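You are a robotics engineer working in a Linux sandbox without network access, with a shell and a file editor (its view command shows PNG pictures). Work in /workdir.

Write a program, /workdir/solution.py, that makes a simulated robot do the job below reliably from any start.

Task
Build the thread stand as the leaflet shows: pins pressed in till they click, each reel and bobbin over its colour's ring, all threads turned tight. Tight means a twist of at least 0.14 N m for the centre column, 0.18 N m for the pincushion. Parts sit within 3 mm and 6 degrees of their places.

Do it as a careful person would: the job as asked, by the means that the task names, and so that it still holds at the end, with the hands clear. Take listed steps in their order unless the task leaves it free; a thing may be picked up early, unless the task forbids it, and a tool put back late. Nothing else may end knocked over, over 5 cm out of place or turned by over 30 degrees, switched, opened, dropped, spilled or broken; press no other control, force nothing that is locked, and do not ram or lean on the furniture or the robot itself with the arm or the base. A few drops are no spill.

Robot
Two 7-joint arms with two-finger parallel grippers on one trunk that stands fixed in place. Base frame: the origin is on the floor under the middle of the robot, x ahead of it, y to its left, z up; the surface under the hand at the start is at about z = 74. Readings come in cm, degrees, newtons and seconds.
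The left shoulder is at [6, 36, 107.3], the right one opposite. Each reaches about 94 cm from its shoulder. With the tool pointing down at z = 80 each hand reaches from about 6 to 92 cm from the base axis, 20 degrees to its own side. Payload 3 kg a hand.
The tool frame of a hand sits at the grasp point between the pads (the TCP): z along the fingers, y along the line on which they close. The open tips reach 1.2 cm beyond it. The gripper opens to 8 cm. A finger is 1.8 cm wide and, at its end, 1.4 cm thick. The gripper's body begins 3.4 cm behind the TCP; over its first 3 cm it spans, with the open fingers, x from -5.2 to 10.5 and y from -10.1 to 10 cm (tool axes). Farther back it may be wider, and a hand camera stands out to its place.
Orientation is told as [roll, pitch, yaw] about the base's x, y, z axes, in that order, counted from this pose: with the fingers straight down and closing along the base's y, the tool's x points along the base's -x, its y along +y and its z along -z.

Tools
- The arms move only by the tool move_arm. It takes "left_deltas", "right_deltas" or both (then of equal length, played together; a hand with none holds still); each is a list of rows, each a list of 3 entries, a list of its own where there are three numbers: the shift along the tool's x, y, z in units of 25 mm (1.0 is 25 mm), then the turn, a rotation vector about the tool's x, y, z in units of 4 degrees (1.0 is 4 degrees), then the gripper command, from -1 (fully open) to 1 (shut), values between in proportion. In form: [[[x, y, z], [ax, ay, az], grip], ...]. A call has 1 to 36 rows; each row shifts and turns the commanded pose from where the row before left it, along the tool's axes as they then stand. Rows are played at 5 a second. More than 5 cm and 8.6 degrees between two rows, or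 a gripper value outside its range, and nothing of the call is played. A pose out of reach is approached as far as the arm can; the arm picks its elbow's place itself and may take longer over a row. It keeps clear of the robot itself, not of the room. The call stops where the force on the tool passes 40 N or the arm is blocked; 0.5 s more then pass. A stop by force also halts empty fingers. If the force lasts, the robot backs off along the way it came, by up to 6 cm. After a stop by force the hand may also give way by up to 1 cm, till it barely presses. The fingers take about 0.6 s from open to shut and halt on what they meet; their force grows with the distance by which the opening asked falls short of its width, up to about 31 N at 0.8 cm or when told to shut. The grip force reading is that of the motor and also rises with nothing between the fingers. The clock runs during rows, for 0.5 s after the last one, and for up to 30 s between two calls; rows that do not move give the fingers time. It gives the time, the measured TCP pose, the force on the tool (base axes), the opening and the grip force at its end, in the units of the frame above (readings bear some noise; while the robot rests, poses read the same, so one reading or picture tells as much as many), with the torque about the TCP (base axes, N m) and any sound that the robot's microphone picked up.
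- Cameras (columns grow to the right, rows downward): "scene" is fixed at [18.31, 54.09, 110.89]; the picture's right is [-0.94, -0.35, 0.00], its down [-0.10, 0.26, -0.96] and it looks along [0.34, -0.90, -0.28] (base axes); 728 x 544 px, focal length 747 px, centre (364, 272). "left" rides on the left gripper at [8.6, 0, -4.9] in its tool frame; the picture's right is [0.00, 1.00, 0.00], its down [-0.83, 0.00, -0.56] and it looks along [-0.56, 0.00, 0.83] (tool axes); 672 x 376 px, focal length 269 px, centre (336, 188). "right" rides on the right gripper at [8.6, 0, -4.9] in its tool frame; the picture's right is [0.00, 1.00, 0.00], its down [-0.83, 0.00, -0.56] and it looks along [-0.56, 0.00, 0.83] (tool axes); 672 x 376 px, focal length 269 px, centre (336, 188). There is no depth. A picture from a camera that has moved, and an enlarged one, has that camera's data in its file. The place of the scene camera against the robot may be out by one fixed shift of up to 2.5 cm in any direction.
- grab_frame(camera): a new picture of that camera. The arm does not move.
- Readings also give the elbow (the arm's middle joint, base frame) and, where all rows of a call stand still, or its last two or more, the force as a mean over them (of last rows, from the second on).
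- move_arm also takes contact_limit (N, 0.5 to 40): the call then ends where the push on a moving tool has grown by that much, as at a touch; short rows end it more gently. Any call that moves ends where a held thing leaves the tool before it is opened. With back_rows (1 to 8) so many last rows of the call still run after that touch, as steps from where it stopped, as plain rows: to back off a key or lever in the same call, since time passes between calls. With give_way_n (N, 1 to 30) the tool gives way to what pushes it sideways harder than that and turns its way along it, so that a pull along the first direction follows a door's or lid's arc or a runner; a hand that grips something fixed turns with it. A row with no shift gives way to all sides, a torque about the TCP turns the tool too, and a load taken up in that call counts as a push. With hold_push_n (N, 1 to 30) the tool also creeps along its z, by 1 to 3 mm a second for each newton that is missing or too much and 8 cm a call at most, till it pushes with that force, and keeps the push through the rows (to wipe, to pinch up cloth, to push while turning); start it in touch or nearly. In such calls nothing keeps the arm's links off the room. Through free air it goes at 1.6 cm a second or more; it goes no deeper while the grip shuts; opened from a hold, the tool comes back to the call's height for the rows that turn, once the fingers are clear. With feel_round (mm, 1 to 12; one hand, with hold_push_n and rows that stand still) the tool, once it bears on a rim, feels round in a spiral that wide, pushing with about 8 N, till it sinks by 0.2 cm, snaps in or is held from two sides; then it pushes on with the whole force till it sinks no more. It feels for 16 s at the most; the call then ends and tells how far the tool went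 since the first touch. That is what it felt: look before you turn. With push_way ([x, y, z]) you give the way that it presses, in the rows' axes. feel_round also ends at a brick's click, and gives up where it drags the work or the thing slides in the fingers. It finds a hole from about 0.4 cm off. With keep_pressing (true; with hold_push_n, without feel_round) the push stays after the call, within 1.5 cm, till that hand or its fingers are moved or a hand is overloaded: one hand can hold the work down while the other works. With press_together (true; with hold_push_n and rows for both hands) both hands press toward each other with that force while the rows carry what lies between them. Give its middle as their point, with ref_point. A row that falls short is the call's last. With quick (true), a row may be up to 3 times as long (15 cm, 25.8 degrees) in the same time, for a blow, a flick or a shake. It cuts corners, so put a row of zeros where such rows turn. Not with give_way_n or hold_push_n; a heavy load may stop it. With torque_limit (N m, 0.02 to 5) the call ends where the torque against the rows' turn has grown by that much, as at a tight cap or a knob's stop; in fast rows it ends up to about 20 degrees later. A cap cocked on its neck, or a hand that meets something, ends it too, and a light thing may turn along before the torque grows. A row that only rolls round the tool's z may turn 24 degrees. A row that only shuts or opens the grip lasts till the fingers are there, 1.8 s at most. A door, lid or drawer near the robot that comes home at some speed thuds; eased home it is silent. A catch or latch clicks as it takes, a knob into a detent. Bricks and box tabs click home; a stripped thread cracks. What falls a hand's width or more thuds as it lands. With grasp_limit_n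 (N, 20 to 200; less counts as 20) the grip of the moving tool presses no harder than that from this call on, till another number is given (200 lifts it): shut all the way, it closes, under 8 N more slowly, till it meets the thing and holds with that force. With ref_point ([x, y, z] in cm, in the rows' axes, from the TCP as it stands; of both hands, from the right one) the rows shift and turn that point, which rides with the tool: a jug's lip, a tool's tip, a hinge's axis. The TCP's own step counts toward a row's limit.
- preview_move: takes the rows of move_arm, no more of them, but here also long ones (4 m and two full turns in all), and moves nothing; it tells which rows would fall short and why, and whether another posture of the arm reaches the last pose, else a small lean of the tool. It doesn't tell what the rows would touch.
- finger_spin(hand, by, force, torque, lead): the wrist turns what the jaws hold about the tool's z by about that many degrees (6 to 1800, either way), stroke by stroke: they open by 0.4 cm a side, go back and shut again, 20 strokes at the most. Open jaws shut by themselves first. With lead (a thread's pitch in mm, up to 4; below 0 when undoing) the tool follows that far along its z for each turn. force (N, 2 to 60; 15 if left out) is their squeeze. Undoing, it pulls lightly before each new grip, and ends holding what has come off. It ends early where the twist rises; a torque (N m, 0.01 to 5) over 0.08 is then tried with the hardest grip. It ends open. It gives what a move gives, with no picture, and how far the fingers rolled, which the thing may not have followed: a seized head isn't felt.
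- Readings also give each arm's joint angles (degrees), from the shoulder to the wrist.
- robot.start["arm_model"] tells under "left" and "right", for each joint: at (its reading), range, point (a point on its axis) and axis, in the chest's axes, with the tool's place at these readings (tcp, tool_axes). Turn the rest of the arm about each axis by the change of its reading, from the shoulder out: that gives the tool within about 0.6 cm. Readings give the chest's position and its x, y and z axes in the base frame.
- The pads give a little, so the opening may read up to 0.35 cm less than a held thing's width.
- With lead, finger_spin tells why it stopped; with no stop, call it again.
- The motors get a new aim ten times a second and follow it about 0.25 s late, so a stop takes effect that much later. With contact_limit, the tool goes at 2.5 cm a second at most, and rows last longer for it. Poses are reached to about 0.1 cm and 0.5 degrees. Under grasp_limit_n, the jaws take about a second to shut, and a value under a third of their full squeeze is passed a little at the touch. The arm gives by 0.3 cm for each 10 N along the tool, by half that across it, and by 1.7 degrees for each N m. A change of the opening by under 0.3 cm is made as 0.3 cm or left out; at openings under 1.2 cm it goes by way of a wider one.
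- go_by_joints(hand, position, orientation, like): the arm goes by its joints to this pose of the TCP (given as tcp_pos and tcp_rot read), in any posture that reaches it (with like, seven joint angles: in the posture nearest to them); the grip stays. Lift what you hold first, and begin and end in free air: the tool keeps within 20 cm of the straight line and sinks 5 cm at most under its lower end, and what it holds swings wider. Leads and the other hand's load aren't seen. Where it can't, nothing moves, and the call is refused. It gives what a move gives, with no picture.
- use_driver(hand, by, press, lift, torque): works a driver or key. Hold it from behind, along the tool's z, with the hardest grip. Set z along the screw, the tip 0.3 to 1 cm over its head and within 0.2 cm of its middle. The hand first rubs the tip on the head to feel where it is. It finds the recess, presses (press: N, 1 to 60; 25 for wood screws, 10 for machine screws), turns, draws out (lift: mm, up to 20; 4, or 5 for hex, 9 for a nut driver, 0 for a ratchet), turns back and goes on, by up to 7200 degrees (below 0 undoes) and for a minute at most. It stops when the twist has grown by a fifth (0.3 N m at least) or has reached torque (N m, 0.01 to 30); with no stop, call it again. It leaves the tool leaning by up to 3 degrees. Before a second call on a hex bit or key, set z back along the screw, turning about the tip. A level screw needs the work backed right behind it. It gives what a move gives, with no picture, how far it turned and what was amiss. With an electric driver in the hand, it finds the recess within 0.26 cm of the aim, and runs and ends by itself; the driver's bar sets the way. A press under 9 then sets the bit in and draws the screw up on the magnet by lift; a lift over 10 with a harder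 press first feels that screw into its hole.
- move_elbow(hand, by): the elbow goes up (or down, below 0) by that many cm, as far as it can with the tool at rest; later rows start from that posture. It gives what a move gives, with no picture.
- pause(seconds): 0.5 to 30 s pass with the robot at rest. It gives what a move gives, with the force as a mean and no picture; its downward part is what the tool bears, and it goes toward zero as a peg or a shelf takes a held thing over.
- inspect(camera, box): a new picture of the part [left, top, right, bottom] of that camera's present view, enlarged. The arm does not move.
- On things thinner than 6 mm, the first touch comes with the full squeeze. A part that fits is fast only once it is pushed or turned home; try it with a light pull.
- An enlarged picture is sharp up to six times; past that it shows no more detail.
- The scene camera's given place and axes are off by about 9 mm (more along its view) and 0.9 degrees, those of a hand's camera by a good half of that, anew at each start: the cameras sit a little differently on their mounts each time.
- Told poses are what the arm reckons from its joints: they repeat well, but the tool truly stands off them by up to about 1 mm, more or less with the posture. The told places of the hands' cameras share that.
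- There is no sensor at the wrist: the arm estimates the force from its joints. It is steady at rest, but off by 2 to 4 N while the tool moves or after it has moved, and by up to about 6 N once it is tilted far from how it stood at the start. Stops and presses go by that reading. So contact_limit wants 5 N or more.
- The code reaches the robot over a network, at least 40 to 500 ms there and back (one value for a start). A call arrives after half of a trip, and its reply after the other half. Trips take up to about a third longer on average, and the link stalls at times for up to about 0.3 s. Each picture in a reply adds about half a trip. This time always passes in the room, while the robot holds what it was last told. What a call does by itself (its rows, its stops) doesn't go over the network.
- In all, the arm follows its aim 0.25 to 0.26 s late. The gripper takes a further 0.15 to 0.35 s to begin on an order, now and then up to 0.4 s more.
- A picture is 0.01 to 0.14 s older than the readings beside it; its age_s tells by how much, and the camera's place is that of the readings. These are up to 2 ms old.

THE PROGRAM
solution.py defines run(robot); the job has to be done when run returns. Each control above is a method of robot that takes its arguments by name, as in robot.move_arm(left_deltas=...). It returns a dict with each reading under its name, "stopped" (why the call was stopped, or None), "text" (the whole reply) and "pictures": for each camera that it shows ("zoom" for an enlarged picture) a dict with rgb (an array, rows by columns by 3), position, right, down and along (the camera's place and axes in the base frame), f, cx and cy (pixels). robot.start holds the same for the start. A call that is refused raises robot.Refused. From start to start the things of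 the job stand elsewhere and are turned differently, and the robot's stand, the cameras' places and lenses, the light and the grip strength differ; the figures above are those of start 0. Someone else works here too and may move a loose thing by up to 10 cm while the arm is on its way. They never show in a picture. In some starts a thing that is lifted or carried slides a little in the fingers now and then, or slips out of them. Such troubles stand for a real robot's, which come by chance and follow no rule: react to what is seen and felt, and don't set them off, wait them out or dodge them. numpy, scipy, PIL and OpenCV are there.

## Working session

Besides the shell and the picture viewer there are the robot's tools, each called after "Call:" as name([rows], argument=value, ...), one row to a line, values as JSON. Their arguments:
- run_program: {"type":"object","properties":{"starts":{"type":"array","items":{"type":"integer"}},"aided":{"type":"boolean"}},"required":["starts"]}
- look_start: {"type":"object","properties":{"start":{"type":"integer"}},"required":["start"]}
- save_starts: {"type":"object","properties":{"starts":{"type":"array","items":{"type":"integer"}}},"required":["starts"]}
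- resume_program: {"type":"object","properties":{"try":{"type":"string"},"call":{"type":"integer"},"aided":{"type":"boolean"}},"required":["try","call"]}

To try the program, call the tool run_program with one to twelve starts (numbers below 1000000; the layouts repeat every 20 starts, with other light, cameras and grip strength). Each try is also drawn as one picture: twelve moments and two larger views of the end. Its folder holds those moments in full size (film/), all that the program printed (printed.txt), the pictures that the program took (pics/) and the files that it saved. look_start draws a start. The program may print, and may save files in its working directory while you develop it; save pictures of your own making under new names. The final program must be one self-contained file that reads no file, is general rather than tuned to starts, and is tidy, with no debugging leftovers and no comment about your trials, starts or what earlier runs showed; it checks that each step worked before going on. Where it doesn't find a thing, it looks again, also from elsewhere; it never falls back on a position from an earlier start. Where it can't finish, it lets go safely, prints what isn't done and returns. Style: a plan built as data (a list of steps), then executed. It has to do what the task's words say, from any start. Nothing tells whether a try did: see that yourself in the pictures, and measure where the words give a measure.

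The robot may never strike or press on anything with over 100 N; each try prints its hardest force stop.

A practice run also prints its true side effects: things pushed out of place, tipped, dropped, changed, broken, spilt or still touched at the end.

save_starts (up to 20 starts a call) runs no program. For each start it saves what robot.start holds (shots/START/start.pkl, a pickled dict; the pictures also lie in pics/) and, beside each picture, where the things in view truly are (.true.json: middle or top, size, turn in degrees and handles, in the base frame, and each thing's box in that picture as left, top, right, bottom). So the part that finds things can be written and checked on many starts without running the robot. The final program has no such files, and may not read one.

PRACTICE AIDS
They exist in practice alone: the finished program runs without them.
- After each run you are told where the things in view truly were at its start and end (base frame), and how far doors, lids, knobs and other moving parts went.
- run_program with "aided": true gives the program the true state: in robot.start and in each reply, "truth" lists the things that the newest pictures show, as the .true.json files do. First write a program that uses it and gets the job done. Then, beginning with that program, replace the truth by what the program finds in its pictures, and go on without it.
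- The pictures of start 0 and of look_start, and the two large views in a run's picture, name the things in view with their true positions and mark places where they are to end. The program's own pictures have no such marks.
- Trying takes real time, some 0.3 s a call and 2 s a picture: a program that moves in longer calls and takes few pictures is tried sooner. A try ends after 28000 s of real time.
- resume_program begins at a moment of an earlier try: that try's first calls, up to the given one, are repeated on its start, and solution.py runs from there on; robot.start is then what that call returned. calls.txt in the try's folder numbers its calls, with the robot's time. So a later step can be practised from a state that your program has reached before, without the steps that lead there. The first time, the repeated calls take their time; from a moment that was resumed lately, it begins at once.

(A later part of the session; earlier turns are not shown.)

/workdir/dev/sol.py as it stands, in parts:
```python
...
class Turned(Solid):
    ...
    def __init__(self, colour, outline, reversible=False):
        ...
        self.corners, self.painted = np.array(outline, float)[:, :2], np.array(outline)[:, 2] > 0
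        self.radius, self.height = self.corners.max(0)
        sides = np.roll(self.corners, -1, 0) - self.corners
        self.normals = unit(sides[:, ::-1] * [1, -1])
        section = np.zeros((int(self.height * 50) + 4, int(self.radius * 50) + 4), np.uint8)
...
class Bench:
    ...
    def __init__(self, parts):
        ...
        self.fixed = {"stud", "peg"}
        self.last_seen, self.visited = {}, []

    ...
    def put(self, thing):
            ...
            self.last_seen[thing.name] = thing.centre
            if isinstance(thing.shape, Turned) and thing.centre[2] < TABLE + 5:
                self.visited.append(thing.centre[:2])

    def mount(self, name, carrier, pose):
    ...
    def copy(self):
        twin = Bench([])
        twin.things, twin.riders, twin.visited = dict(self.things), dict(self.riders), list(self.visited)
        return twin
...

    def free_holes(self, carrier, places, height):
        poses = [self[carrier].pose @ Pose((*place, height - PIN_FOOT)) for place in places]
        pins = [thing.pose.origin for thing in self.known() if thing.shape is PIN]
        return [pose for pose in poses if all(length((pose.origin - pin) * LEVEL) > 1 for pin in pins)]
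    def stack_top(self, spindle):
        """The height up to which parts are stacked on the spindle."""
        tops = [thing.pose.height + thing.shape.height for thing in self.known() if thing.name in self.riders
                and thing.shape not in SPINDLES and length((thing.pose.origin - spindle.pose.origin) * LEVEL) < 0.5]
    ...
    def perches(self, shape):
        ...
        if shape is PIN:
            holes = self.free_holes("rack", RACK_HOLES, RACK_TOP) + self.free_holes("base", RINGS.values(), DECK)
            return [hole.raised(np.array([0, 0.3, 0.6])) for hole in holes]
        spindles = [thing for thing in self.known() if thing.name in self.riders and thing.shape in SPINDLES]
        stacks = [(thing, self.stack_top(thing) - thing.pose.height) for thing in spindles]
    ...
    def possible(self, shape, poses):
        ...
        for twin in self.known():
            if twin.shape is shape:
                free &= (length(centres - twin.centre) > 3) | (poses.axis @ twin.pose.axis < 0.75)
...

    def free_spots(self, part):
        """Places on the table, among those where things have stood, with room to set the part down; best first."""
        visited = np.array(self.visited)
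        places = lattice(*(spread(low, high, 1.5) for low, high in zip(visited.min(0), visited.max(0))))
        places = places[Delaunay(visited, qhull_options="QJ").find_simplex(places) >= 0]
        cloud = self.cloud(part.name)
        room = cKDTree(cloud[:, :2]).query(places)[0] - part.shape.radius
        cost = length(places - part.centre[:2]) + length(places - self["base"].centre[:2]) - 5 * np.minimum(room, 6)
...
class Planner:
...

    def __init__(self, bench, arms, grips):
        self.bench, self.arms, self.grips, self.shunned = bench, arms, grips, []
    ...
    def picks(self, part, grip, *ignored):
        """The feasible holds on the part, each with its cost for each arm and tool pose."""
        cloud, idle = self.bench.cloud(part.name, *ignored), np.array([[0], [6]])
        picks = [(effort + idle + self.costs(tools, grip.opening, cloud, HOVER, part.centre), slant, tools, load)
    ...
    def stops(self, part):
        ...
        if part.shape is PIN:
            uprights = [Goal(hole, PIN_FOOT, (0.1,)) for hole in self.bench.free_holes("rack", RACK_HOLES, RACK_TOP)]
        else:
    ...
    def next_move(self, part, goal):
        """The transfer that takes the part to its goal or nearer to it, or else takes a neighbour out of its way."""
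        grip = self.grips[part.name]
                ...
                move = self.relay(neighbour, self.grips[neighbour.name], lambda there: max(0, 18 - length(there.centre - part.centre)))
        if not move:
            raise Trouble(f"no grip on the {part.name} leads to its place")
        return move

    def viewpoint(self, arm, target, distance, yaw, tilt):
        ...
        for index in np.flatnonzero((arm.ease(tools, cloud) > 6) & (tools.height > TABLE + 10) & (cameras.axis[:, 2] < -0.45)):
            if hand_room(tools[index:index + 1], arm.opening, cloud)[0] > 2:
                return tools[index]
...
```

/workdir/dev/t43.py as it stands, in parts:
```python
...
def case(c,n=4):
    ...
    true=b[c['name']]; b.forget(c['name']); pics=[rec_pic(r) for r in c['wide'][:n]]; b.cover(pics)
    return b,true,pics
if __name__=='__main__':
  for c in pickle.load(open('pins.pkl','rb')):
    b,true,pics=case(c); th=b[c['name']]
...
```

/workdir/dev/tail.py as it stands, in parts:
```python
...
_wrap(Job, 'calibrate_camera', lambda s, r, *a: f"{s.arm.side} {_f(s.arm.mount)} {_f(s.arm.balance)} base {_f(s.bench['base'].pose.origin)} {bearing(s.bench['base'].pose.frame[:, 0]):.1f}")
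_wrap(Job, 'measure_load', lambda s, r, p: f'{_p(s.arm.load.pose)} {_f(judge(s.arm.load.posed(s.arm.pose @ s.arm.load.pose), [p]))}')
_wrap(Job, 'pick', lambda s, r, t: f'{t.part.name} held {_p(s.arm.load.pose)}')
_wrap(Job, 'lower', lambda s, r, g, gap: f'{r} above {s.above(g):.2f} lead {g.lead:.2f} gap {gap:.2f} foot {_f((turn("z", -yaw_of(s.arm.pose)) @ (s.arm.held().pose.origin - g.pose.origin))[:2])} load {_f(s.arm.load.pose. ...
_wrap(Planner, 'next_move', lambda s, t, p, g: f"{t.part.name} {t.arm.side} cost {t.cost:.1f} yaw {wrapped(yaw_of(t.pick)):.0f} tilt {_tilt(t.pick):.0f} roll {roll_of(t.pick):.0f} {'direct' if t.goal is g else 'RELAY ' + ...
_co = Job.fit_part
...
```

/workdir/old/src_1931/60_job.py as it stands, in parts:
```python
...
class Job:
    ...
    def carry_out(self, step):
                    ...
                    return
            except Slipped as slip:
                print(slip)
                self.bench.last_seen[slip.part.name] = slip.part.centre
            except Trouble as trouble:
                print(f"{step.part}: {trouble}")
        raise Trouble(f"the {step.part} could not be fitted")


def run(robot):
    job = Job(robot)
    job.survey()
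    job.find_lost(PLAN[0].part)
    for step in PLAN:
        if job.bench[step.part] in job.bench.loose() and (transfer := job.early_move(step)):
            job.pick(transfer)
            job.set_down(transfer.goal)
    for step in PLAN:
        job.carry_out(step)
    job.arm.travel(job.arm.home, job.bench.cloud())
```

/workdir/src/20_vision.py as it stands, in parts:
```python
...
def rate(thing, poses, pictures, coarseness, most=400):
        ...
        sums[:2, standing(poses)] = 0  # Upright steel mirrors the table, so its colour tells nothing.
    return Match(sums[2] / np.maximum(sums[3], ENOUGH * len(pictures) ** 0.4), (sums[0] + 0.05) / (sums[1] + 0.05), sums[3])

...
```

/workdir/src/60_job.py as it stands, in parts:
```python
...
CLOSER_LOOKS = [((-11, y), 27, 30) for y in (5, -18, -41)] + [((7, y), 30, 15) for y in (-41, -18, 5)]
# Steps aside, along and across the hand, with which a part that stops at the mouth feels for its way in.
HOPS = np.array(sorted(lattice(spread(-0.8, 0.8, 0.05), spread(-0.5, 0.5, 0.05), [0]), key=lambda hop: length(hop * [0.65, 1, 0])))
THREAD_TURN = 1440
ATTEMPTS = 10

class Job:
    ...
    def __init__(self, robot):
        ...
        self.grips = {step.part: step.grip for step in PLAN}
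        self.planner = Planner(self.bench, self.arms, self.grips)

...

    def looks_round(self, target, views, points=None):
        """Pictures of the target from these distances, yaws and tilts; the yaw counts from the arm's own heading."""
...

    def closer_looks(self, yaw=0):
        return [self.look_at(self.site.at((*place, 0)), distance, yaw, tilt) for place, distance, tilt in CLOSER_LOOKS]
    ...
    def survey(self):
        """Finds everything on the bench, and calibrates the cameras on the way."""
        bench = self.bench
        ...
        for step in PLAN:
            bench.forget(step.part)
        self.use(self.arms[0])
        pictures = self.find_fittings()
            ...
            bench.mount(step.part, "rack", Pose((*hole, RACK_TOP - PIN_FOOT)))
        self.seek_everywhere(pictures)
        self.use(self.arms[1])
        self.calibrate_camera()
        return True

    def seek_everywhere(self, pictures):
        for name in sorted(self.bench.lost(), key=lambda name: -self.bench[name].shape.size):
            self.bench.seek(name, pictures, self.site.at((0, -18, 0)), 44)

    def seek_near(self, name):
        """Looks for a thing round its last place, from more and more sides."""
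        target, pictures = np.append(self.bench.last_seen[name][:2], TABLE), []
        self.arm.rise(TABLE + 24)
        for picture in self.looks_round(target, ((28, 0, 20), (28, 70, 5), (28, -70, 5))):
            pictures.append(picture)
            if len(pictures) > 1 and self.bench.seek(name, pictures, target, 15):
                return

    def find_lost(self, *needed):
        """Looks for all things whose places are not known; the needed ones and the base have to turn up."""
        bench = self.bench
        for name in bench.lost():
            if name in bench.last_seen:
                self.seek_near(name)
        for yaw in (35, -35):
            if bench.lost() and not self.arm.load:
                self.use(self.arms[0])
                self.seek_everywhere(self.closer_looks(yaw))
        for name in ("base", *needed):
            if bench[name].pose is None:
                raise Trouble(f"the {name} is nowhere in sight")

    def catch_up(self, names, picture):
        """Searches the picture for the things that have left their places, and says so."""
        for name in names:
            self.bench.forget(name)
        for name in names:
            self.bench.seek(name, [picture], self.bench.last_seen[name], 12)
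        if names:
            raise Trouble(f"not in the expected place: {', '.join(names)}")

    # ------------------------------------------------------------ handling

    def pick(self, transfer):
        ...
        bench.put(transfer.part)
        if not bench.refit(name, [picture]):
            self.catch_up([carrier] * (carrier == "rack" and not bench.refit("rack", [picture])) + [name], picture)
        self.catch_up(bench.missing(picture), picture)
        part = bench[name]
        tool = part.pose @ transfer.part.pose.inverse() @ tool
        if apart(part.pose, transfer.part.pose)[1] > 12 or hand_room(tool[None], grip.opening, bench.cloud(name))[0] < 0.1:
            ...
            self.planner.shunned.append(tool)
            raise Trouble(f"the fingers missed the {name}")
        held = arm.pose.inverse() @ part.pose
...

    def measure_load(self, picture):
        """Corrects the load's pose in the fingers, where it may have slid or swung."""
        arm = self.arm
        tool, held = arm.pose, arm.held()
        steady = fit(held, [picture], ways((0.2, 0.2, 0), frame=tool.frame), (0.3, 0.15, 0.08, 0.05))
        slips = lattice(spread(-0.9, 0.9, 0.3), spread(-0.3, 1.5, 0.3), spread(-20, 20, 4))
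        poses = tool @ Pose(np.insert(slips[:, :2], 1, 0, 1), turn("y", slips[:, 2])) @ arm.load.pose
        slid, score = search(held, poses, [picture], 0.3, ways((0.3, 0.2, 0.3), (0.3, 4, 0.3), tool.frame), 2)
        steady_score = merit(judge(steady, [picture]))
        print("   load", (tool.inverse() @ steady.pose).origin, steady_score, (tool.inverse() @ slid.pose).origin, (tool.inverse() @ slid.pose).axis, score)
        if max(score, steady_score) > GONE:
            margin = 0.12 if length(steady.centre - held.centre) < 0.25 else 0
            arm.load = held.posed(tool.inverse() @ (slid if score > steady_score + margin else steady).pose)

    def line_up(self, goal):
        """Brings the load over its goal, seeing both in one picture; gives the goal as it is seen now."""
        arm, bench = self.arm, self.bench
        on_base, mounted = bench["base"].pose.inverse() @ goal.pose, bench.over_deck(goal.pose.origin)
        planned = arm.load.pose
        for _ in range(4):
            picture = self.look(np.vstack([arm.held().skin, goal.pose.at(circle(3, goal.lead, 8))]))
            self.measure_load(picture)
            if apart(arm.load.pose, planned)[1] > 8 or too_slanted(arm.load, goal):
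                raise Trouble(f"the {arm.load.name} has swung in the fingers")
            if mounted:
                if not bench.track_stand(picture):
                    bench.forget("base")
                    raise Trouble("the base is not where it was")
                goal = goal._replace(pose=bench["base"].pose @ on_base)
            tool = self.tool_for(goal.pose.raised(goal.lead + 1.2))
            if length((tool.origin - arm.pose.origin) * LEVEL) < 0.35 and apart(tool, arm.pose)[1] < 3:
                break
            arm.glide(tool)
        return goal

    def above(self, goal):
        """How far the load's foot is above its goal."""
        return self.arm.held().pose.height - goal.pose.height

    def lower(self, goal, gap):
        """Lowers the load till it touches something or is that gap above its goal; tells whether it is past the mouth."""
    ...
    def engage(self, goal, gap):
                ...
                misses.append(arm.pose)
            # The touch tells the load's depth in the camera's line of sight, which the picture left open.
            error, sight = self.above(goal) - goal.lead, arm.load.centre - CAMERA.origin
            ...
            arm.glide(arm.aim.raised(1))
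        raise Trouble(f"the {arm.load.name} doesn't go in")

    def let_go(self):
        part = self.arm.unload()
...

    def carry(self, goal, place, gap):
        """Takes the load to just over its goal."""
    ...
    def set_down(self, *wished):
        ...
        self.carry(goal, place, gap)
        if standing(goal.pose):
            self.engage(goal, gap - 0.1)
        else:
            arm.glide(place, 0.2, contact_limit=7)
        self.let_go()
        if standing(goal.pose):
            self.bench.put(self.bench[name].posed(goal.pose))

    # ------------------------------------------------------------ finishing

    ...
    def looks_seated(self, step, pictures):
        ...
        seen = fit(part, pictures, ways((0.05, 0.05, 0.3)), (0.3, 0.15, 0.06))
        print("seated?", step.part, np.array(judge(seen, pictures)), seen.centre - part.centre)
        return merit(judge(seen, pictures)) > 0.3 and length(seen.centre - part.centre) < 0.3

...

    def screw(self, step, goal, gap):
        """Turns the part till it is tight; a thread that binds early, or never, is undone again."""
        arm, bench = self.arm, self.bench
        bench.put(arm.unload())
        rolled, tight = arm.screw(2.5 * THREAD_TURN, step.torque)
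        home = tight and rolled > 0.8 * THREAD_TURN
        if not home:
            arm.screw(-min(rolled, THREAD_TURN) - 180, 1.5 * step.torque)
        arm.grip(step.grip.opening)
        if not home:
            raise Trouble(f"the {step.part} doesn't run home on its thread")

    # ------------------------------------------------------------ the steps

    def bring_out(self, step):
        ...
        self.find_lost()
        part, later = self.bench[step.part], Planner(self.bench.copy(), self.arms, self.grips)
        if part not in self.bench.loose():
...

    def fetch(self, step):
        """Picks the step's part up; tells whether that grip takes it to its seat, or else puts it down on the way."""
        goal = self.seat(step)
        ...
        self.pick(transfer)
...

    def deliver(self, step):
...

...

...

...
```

```bash
cd /workdir/dev && python - <<'E'
from ed import sub
sub('V','np.maximum(sums[3], ENOUGH * len(pictures) ** 0.4), (sums[0]','np.maximum(sums[3], min(ENOUGH * len(pictures) ** 0.7, 2)), (sums[0]')
sub('S','''        self.radius, self.height = self.corners.max(0)
''','''        self.radius, self.height = self.corners.max(0)
        self.hub_height = self.corners[self.corners[:, 0] < 1, 1].max()
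''')
sub('B','tops = [thing.pose.height + thing.shape.height for','tops = [thing.pose.height + thing.shape.hub_height for')
sub('B','self.last_seen, self.visited = {}, []','self.last_seen, self.work_area = {}, None')
sub('B','''            if isinstance(thing.shape, Turned) and thing.centre[2] < TABLE + 5:
                self.visited.append(thing.centre[:2])
''','')
sub('B','twin.things, twin.riders, twin.visited = dict(self.things), dict(self.riders), list(self.visited)','twin.things, twin.riders, twin.work_area = dict(self.things), dict(self.riders), self.work_area')
sub('B','''    def free_holes(self, carrier, places, height):
        poses = [self[carrier].pose @ Pose((*place, height - PIN_FOOT)) for place in places]
''','''    def free_holes(self):
        """The poses of a pin in each empty hole of the base and of the rack."""
        poses = [self[carrier].pose @ Pose((*place, height - PIN_FOOT))
                 for carrier, places, height in (("base", RINGS.values(), DECK), ("rack", RACK_HOLES, RACK_TOP))
                 for place in places if self[carrier].pose is not None]
''')
sub('B','''            holes = self.free_holes("rack", RACK_HOLES, RACK_TOP) + self.free_holes("base", RINGS.values(), DECK)
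            return [hole.raised(np.array([0, 0.3, 0.6])) for hole in holes]
''','''            return [hole.raised(np.array([0, 0.3, 0.6])) for hole in self.free_holes()]
''')
sub('B','''    def free_spots(self, part):
        """Places on the table, among those where things have stood, with room to set the part down; best first."""
        visited = np.array(self.visited)
        places = lattice(*(spread(low, high, 1.5) for low, high in zip(visited.min(0), visited.max(0))))
        places = places[Delaunay(visited, qhull_options="QJ").find_simplex(places) >= 0]
        cloud = self.cloud(part.name)
''','''    def mark_work_area(self):
        """Notes the places that lie between the parts, and so surely on the table."""
        corners = np.array([thing.centre[:2] for thing in self.known() if isinstance(thing.shape, Turned)])
        places = lattice(*(spread(low, high, 1.5) for low, high in zip(corners.min(0), corners.max(0))))
        self.work_area = places[Delaunay(corners, qhull_options="QJ").find_simplex(places) >= 0]

    def free_spots(self, part):
        """Places in the work area with room to set the part down; best first."""
        places, cloud = self.work_area, self.cloud(part.name)
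''')
sub('B','''            if twin.shape is shape:''','''            if twin.shape is shape:''')
sub('P','''[Goal(hole, PIN_FOOT, (0.1,)) for hole in self.bench.free_holes("rack", RACK_HOLES, RACK_TOP)]''','''[Goal(hole, PIN_FOOT, (0.1,)) for hole in self.bench.free_holes()]''')
sub('P','''np.array([[0], [6]])''','''6 * np.arange(len(self.arms))[:, None]''')
sub('P','''if hand_room(tools[index:index + 1], arm.opening, cloud)[0] > 2:''','''if hand_room(tools[index:index + 1], arm.opening, cloud, arm.load)[0] > 2:''')
sub('P','''    def __init__(self, bench, arms, grips):''','''    def __init__(self, bench, arms, grips):''')

s=open('/workdir/src/60_job.py').read()
def block(start,end,new):
    global s
    a=s.index(start); b=s.index(end,a) if end else len(s); s=s[:a]+new+s[b:]
s=s.replace('''# Steps aside, along''','''# Looks for a thing that has left its place, as distance, yaw and tilt; each group adds to those before it.
SEARCH_LOOKS = [((22, -35, 20), (22, 35, 20), (22, 100, 10)), ((22, -100, 10),), ((28, 0, 5),)]
CHECK_LOOKS = ((14, 45, 20), (14, -45, 20))
# Steps aside, along''')
s=s.replace('THREAD_TURN = 1440\n','')
s=s.replace('self.planner = Planner(self.bench, self.arms, self.grips)','self.planner = Planner(self.bench, self.arms[:1], self.grips)')
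block('    def looks_round(','    def closer_looks','''    def looks_round(self, target, views, points=None, back=0):
        """Pictures of the target from these distances, yaws and tilts; the yaw counts from the arm's own heading."""
        heading = bearing(target - self.arm.shoulder)
        return [self.look_at(target, distance + back, heading + yaw, tilt, points) for distance, yaw, tilt in views]

''')
s=s.replace('''"""Finds everything on the bench, and calibrates the cameras on the way."""''','''"""Finds everything on the bench with the right arm's camera, which it calibrates on the way."""''')
block('''        self.seek_everywhere(pictures)
        self.use(self.arms[1])''','    # ------------------------------------------------------------ handling','''        self.seek_everywhere(pictures)
        bench.mark_work_area()
        return True

    def enlist_left_arm(self):
        self.use(self.arms[1])
        self.calibrate_camera()
        self.planner.arms = self.arms
        return True

    def lost(self):
        return [name for name in self.bench.lost() if not self.arm.load or name != self.arm.load.name]

    def seek_everywhere(self, pictures):
        for name in sorted(self.lost(), key=lambda name: -self.bench[name].shape.size):
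            self.bench.seek(name, pictures, self.site.at((0, -18, 0)), 44)

    def seek_near(self, name):
        """Looks for a thing round its last place, from more and more sides; each find is checked from close by."""
        arm, bench, pictures = self.arm, self.bench, []
        target, size = np.append(bench.last_seen[name][:2], TABLE), bench[name].shape.size
        arm.rise(TABLE + 18 + size)
        arm.grip(0)
        for views in SEARCH_LOOKS:
            pictures += self.looks_round(target, views, back=size)
            if bench.seek(name, pictures, target, 15, LIKELY):
                pictures += (close := self.looks_round(bench[name].centre, CHECK_LOOKS, bench[name].skin, size))
                if not bench.refit(name, close):
                    bench.forget(name)
                elif merit(judge(bench[name], close)) > FOUND:
                    return
        if bench[name].pose is None:
            bench.last_seen[name] = target

    def find_lost(self, *needed):
        """Looks for all things whose places are not known; the needed ones and the base have to turn up."""
        bench = self.bench
        for name in self.lost():
            if name in bench.last_seen:
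                self.seek_near(name)
        for yaw in (35, -35):
            if self.lost() and not self.arm.load:
                self.use(self.arms[0])
                self.seek_everywhere(self.closer_looks(yaw))
        for name in ("base", *needed):
            if bench[name].pose is None:
                raise Trouble(f"the {name} is nowhere in sight")

    def doubt(self, names, reason):
        """Forgets where these things are, so that they are looked for before the next try."""
        for name in names:
            self.bench.forget(name)
        return Trouble(reason)

''')
block('''        if not bench.refit(name, [picture]):
            self.catch_up''','        part = bench[name]\n','''        gone = bench.missing(picture) if bench.refit(name, [picture]) else [name]
        if name in gone and carrier == "rack" and not bench.refit("rack", [picture]):
            gone.append("rack")
        if gone:
            raise self.doubt(gone, f"not in the expected place: {', '.join(gone)}")
''')
s=s.replace('''            raise Trouble(f"the fingers missed the {name}")''','''            raise self.doubt([name], f"the fingers missed the {name}")''')
block('    def measure_load(','    def above(','''    def measure_load(self, picture):
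        """Corrects the load's pose in the fingers; tells whether it has slid there."""
        held, freedom = self.arm.held(), ways((0.1, 0.1, 0))
        near = Pose(np.insert(around(np.zeros(3), 0.2, 0.07), 2, 0, 1)) @ held.pose
        far = [Pose(np.insert(around(np.zeros(3), 0.45, 0.15), 2, drop, 1)) @ held.pose for drop in spread(-1.8, 0.9, 0.15)]
        steady, steady_score = search(held, [near], [picture], 0.12, freedom, 1)
        moved, moved_score = search(held, far, [picture], 0.2, freedom, 2)
        slid = moved_score > max(steady_score + 0.12, LIKELY)
        if slid or steady_score > GONE:
            self.arm.load = held.posed(self.arm.pose.inverse() @ (moved if slid else steady).pose)
        return slid

    def take_depth(self, goal):
        """The load touches down beside the goal's mouth: that tells its depth along the camera's line of sight."""
        arm = self.arm
        error, sight = self.above(goal) - goal.lead + 0.05, arm.load.centre - CAMERA.origin
        if 0.1 < abs(error) < 1.8:
            arm.load = arm.load.posed(arm.load.pose.shifted(-error * sight / (arm.pose.frame @ sight)[2]))
        arm.glide(arm.aim.raised(1.2))

    def line_up(self, goal):
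        """Brings the load over its goal, seeing both in one picture; gives the goal as it is seen now."""
        arm, bench = self.arm, self.bench
        on_base, mounted = bench["base"].pose.inverse() @ goal.pose, bench.over_deck(goal.pose.origin)
        for _ in range(4):
            picture = self.look(np.vstack([arm.held().skin, goal.pose.at(circle(3, goal.lead, 8))]))
            slid = self.measure_load(picture)
            if mounted:
                if not bench.track_stand(picture):
                    raise self.doubt(["base"], "the base is not where it was")
                goal = goal._replace(pose=bench["base"].pose @ on_base)
            tool = self.tool_for(goal.pose.raised(goal.lead + 1.2))
            if slid and goal.lead:
                arm.glide(tool.raised(1).shifted(0.75 * tool.frame[:, 1]))
                arm.glide(arm.aim.raised(-3.4), 0.2, contact_limit=7)
                self.take_depth(goal)
            elif length((tool.origin - arm.pose.origin) * LEVEL) < 0.35 and apart(tool, arm.pose)[1] < 3:
                break
            arm.glide(self.tool_for(goal.pose.raised(goal.lead + 1.2)))
        return goal

''')
block('''            # The touch tells the load's depth''','''        raise Trouble(f"the {arm.load.name} doesn't go in")''','''            self.take_depth(goal)
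''')
block('    def let_go(self):','    def carry(','''    def let_go(self, pose=None):
        """Opens the fingers; the load is then taken to be at this pose, or else where it was held."""
        part = self.arm.unload()
        self.bench.put(part if pose is None else part.posed(pose))
        self.arm.grip(self.grips[part.name].opening)

    def stand(self, goal):
        """Leaves the load standing at the goal, as far down as it went."""
        self.let_go(goal.pose.raised(self.above(goal) * self.bench.over_deck(goal.pose.origin)))

''')
block('''        if standing(goal.pose):
            self.engage(goal, gap - 0.1)''','    # ------------------------------------------------------------ finishing','''        if standing(goal.pose):
            self.stand(self.engage(goal, gap - 0.1))
        else:
            arm.glide(place, 0.2, contact_limit=7)
            self.let_go()

''')
s=s.replace('''        print("seated?", step.part, np.array(judge(seen, pictures)), seen.centre - part.centre)\n''','')
s=s.replace('''        self.let_go()
        bench.put(bench[step.part].posed(goal.pose))
''','''        self.let_go(goal.pose)
''')
s=s.replace('''            bench.forget(step.part)
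            raise Trouble(f"the {step.part} is not seen on its seat")''','''            raise self.doubt([step.part], f"the {step.part} is not seen on its seat")''')
block('    def screw(self, step','    # ------------------------------------------------------------ the steps','''    def screw(self, step, goal, gap):
        """Turns the part till it is tight; a thread that binds before the part can be down is undone again."""
        arm, due = self.arm, 3600 * self.above(goal) / THREAD_PITCH
        self.bench.put(arm.unload())
        rolled, tight = arm.screw(max(due, 0) + 1000, step.torque)
        early = tight and rolled < due - 700
        if early:
            arm.screw(-rolled - 180, 1.5 * step.torque)
        arm.grip(step.grip.opening)
        if early or not tight:
            raise self.doubt([step.part], f"the {step.part} doesn't run home on its thread")

''')
s=s.replace('Planner(self.bench.copy(), self.arms, self.grips)','Planner(self.bench.copy(), self.planner.arms, self.grips)')
block('    def fetch(self, step):','    def withdraw(','''    def fetch(self, step):
        """Picks the step's part up; tells whether that grip takes it to its seat, or else puts it down on the way."""
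        goal = self.seat(step)
        transfer = self.planner.next_move(self.bench[step.part], goal)
        if not transfer:
            raise self.doubt([step.part], f"no grip on the {step.part} leads to its place")
        self.pick(transfer)
        if transfer.goal is not goal:
            self.set_down(transfer.goal)
        return transfer.goal is goal

    def deliver(self, step):
        """Fits the load to the step's seat; tells whether it could, or else puts it down to grip it anew."""
        arm, goal = self.arm, self.seat(step)
        placing = arm.load.name == step.part and self.planner.placing(arm, goal)
        if not placing:
            self.set_down()
            return False
        place, gap = placing
        self.carry(goal, place, gap)
        goal = self.engage(goal, gap)
        if step.finish != "rest" and length(arm.load.pose.origin * LEVEL) > 0.3:
            self.stand(goal)
            return False
        getattr(self, step.finish)(step, goal, gap)
        return True

    def finish_in_place(self, step):
        """Finishes a part that is found on its seat's pin or stud, or in its hole; tells whether it is such a one."""
        part, goal = self.bench[step.part], self.seat(step)
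        offset = part.pose.origin - goal.pose.origin
        if not standing(part.pose) or length(offset * LEVEL) > 0.4 or offset[2] > (0.3 if step.finish == "rest" else goal.lead):
            return False
        if step.finish != "rest":
            if not (transfer := self.planner.transfer(part, step.grip, goal._replace(steepest=0))):
                raise self.doubt([step.part], f"there is no room to grip the {step.part}")
            self.pick(transfer)
            getattr(self, step.finish)(step, goal, 0)
        return True

    def fit_part(self, step):
        """Moves the step's part to its seat, or one stop nearer to it; tells whether it is seated."""
        if self.arm.load:
            self.find_lost()
            seated = self.deliver(step)
        else:
            self.find_lost(step.part)
            seated = self.finish_in_place(step) or self.fetch(step) and self.deliver(step)
        if seated:
            self.bench.mount(step.part, "base", Pose((*step.place, step.height)))
            if step.finish != "rest" or step.shape is DISH:
                self.bench.fixed.add(step.part)
        return seated

    def review(self, to_do):
        """Looks round the finished stand; the steps whose parts no longer rest on their seats are to be done again."""
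        bench = self.bench
        stand = np.vstack([bench[step.part].skin for step in PLAN])
        pictures = self.looks_round(bench["base"].centre + 5 * UP, ((26, -70, -10), (26, 0, -10), (26, 70, -10)), stand)
        for step in PLAN:
            if step.part not in bench.fixed and judge(bench[step.part], pictures).shown > 1.5 and not self.looks_seated(step, pictures):
                bench.forget(step.part)
                to_do.append(step)
        return True

''')
block('''            except Trouble as trouble:''',None,'''            except Slipped as slip:
                print(slip)
                self.bench.last_seen[slip.part.name] = slip.part.centre
                self.arm.grip(self.arm.width + 1)
            except (Trouble, ValueError) as trouble:
                print(trouble)
        return False

    def work_off(self, to_do):
        while to_do and self.persist(self.fit_part, to_do[0]):
            to_do.pop(0)


def run(robot):
    job, to_do = Job(robot), list(PLAN)
    if job.persist(job.survey, attempts=4):
        job.persist(job.enlist_left_arm, attempts=2)
        for step in PLAN:
            job.persist(job.bring_out, step, attempts=4)
        job.work_off(to_do)
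        if not to_do and job.persist(job.review, to_do, attempts=2):
            job.work_off(to_do)
    job.persist(job.withdraw, attempts=2)
    print("Not done: " + ", ".join(step.part for step in to_do) if to_do else "The thread stand is built.")
''')
open('/workdir/src/60_job.py','w').write(s)
sub('P','''        if not move:
            raise Trouble(f"no grip on the {part.name} leads to its place")
        return move
''','''        return move
''')
sub('P','''or else takes a neighbour out of its way."""''','''or else takes a neighbour out of its way; or None."""''')
sub('/workdir/dev/tail.py','''lambda s, t, p, g: f"{t.part.name}''','''lambda s, t, p, g: t and f"{t.part.name}''')
sub('/workdir/dev/tail.py','''lambda s, r, p: f'{_p(s.arm.load.pose)}''','''lambda s, r, p: f'{"SLID " if r else ""}{_p(s.arm.load.pose)}''')
sub('/workdir/dev/common.py',"    return b\n","    b.mark_work_area()\n    return b\n")
E
../build.sh; cat > t47.py <<'E'
# planner on fallen pins
from common import *
from t43 import case
np.set_printoptions(precision=1,suppress=True,linewidth=220)
class R: start=pickle.load(open('/workdir/shots/0/start.pkl','rb'))
def tilt(t): return np.degrees(np.arctan2(t.frame[2, 0], -t.frame[2, 2]))
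def chain_plan(b,step):
    job=Job(R); job.bench=b; pl=Planner(b,job.arms,job.grips); msg=''
    for k in range(5):
        t0=time.time(); goal=job.seat(step); t=pl.next_move(b[step.part],goal)
        if not t: return msg+' FAIL (%.0fs)'%(time.time()-t0)
        where='seat' if t.goal is goal else ('bed' if not standing(t.goal.pose) else 'deck' if b.over_deck(t.goal.pose.origin) else 'up')
        load=t.pick.inverse()@t.part.pose
        msg+=f' | {"" if t.part.name==step.part else t.part.name+" "}{t.arm.side[0]} c{t.cost:.1f} tilt{tilt(t.pick):.0f} roll{roll_of(t.pick):.0f} sl{angle_between(load.axis,-UP):.0f} ->{where} ({time.time()-t0:.0f}s)'
        if t.goal is goal: return msg
        b.put(t.part.posed(t.goal.pose))
    return msg+' LOOP'
if __name__=='__main__':
  for c in pickle.load(open('pins.pkl','rb'))[int(sys.argv[1])::2]:
    b=rec_bench(c['wide'][0]); name=c['name']; step=[s for s in PLAN if s.part==name][0]
    for e in PLAN[:PLAN.index(step)]: b.mount(e.part,'base',Pose((*e.place,e.height)))
    b.put(b[name].posed(Pose(*c['others'][name])))
    print(c['s'],name[12:15],b[name].centre,round(angle_between(b[name].pose.axis,UP)),chain_plan(b,step),flush=True)
E
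(python t47.py 0 > o0.txt & python t47.py 1 > o1.txt; wait; cat o0.txt o1.txt)
```

```text
41 gre [ 77.  -23.   75.8] 116  FAIL (7s)
41 yel [64.5 -1.5 78.5] 0  | r c1.9 tilt-0 roll0 sl0 ->seat (1s)
42 blu [ 60.8 -14.1  74.6] 95  | r c6.7 tilt40 roll0 sl55 ->deck (15s) | r c2.5 tilt0 roll0 sl0 ->seat (0s)
42 red [42.2 -9.1 74.6] 97  FAIL (9s)
43 blu [ 61.  -28.7  76.8] 95  | r c6.7 tilt30 roll0 sl65 ->bed (15s) | r c5.8 tilt-25 roll0 sl65 ->deck (12s) | r c2.1 tilt-0 roll0 sl0 ->seat (0s)
44 gre [ 57.2 -23.4  76.9] 95  | blue reel r c1.7 tilt0 roll0 sl0 ->up (14s) | green bobbin r c2.2 tilt-0 roll0 sl0 ->up (12s) | thimble r c2.1 tilt-0 roll0 sl0 ->up (7s) | r c8.2 tilt40 roll0 sl135 ->bed (10s) | r c4.2 tilt-25 roll0 sl65 ->deck (7s) LOOP
44 yel [64.5  3.6 78.5] 0  | r c1.8 tilt-0 roll0 sl0 ->seat (0s)
45 blu [ 55.8 -14.2  75.8] 65  FAIL (10s)
46 blu [ 65.  -27.1  76.9] 95  | r c4.5 tilt50 roll0 sl45 ->deck (4s) | r c2.1 tilt0 roll0 sl0 ->seat (0s)
46 red [55.2 -8.3 74.7] 95  | l c13.8 tilt40 roll0 sl55 ->deck (12s) | r c2.1 tilt0 roll0 sl0 ->seat (0s)
47 blu [ 63.7 -14.1  76.9] 95  | r c8.0 tilt40 roll0 sl135 ->bed (25s) | r c4.7 tilt-25 roll0 sl65 ->deck (15s) | r c2.1 tilt0 roll0 sl0 ->seat (0s)
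41 blu [ 68.  -14.4  77.9] 0  | r c1.8 tilt-0 roll0 sl0 ->seat (0s)
42 gre [49.5 -6.6 78.5] 0  | r c2.6 tilt-0 roll0 sl0 ->seat (1s)
42 yel [ 47.3 -15.1  76.8] 95  | r c8.4 tilt40 roll0 sl135 ->bed (15s) | r c5.0 tilt45 roll0 sl45 ->deck (16s) | r c2.3 tilt-0 roll0 sl0 ->seat (0s)
43 gre [ 62.2 -22.6  76.5] 90  FAIL (8s)
43 yel [ 69.8 -19.9  74.5] 95  | r c7.6 tilt25 roll0 sl120 ->bed (21s) | r c5.2 tilt35 roll0 sl55 ->deck (13s) | r c2.1 tilt0 roll0 sl0 ->seat (0s)
44 blu [ 66.  -22.   76.8] 95  FAIL (7s)
45 gre [63.9 -8.1 74.5] 94  FAIL (1s)
46 gre [ 53.6 -15.9  75.8] 116  | r c5.5 tilt26 roll0 sl90 ->bed (50s) | r c5.7 tilt35 roll0 sl55 ->deck (15s) | r c2.3 tilt0 roll0 sl0 ->seat (0s)
46 yel [64.9 -6.  76.2] 96  | r c6.5 tilt18 roll0 sl78 ->bed (36s) | r c4.5 tilt45 roll0 sl45 ->up (7s) | r c1.8 tilt-0 roll0 sl0 ->seat (1s)
47 gre [69.3 -7.8 74.6] 95  FAIL (9s)
47 yel [70.6 -5.  74.7] 95  FAIL (8s)
```

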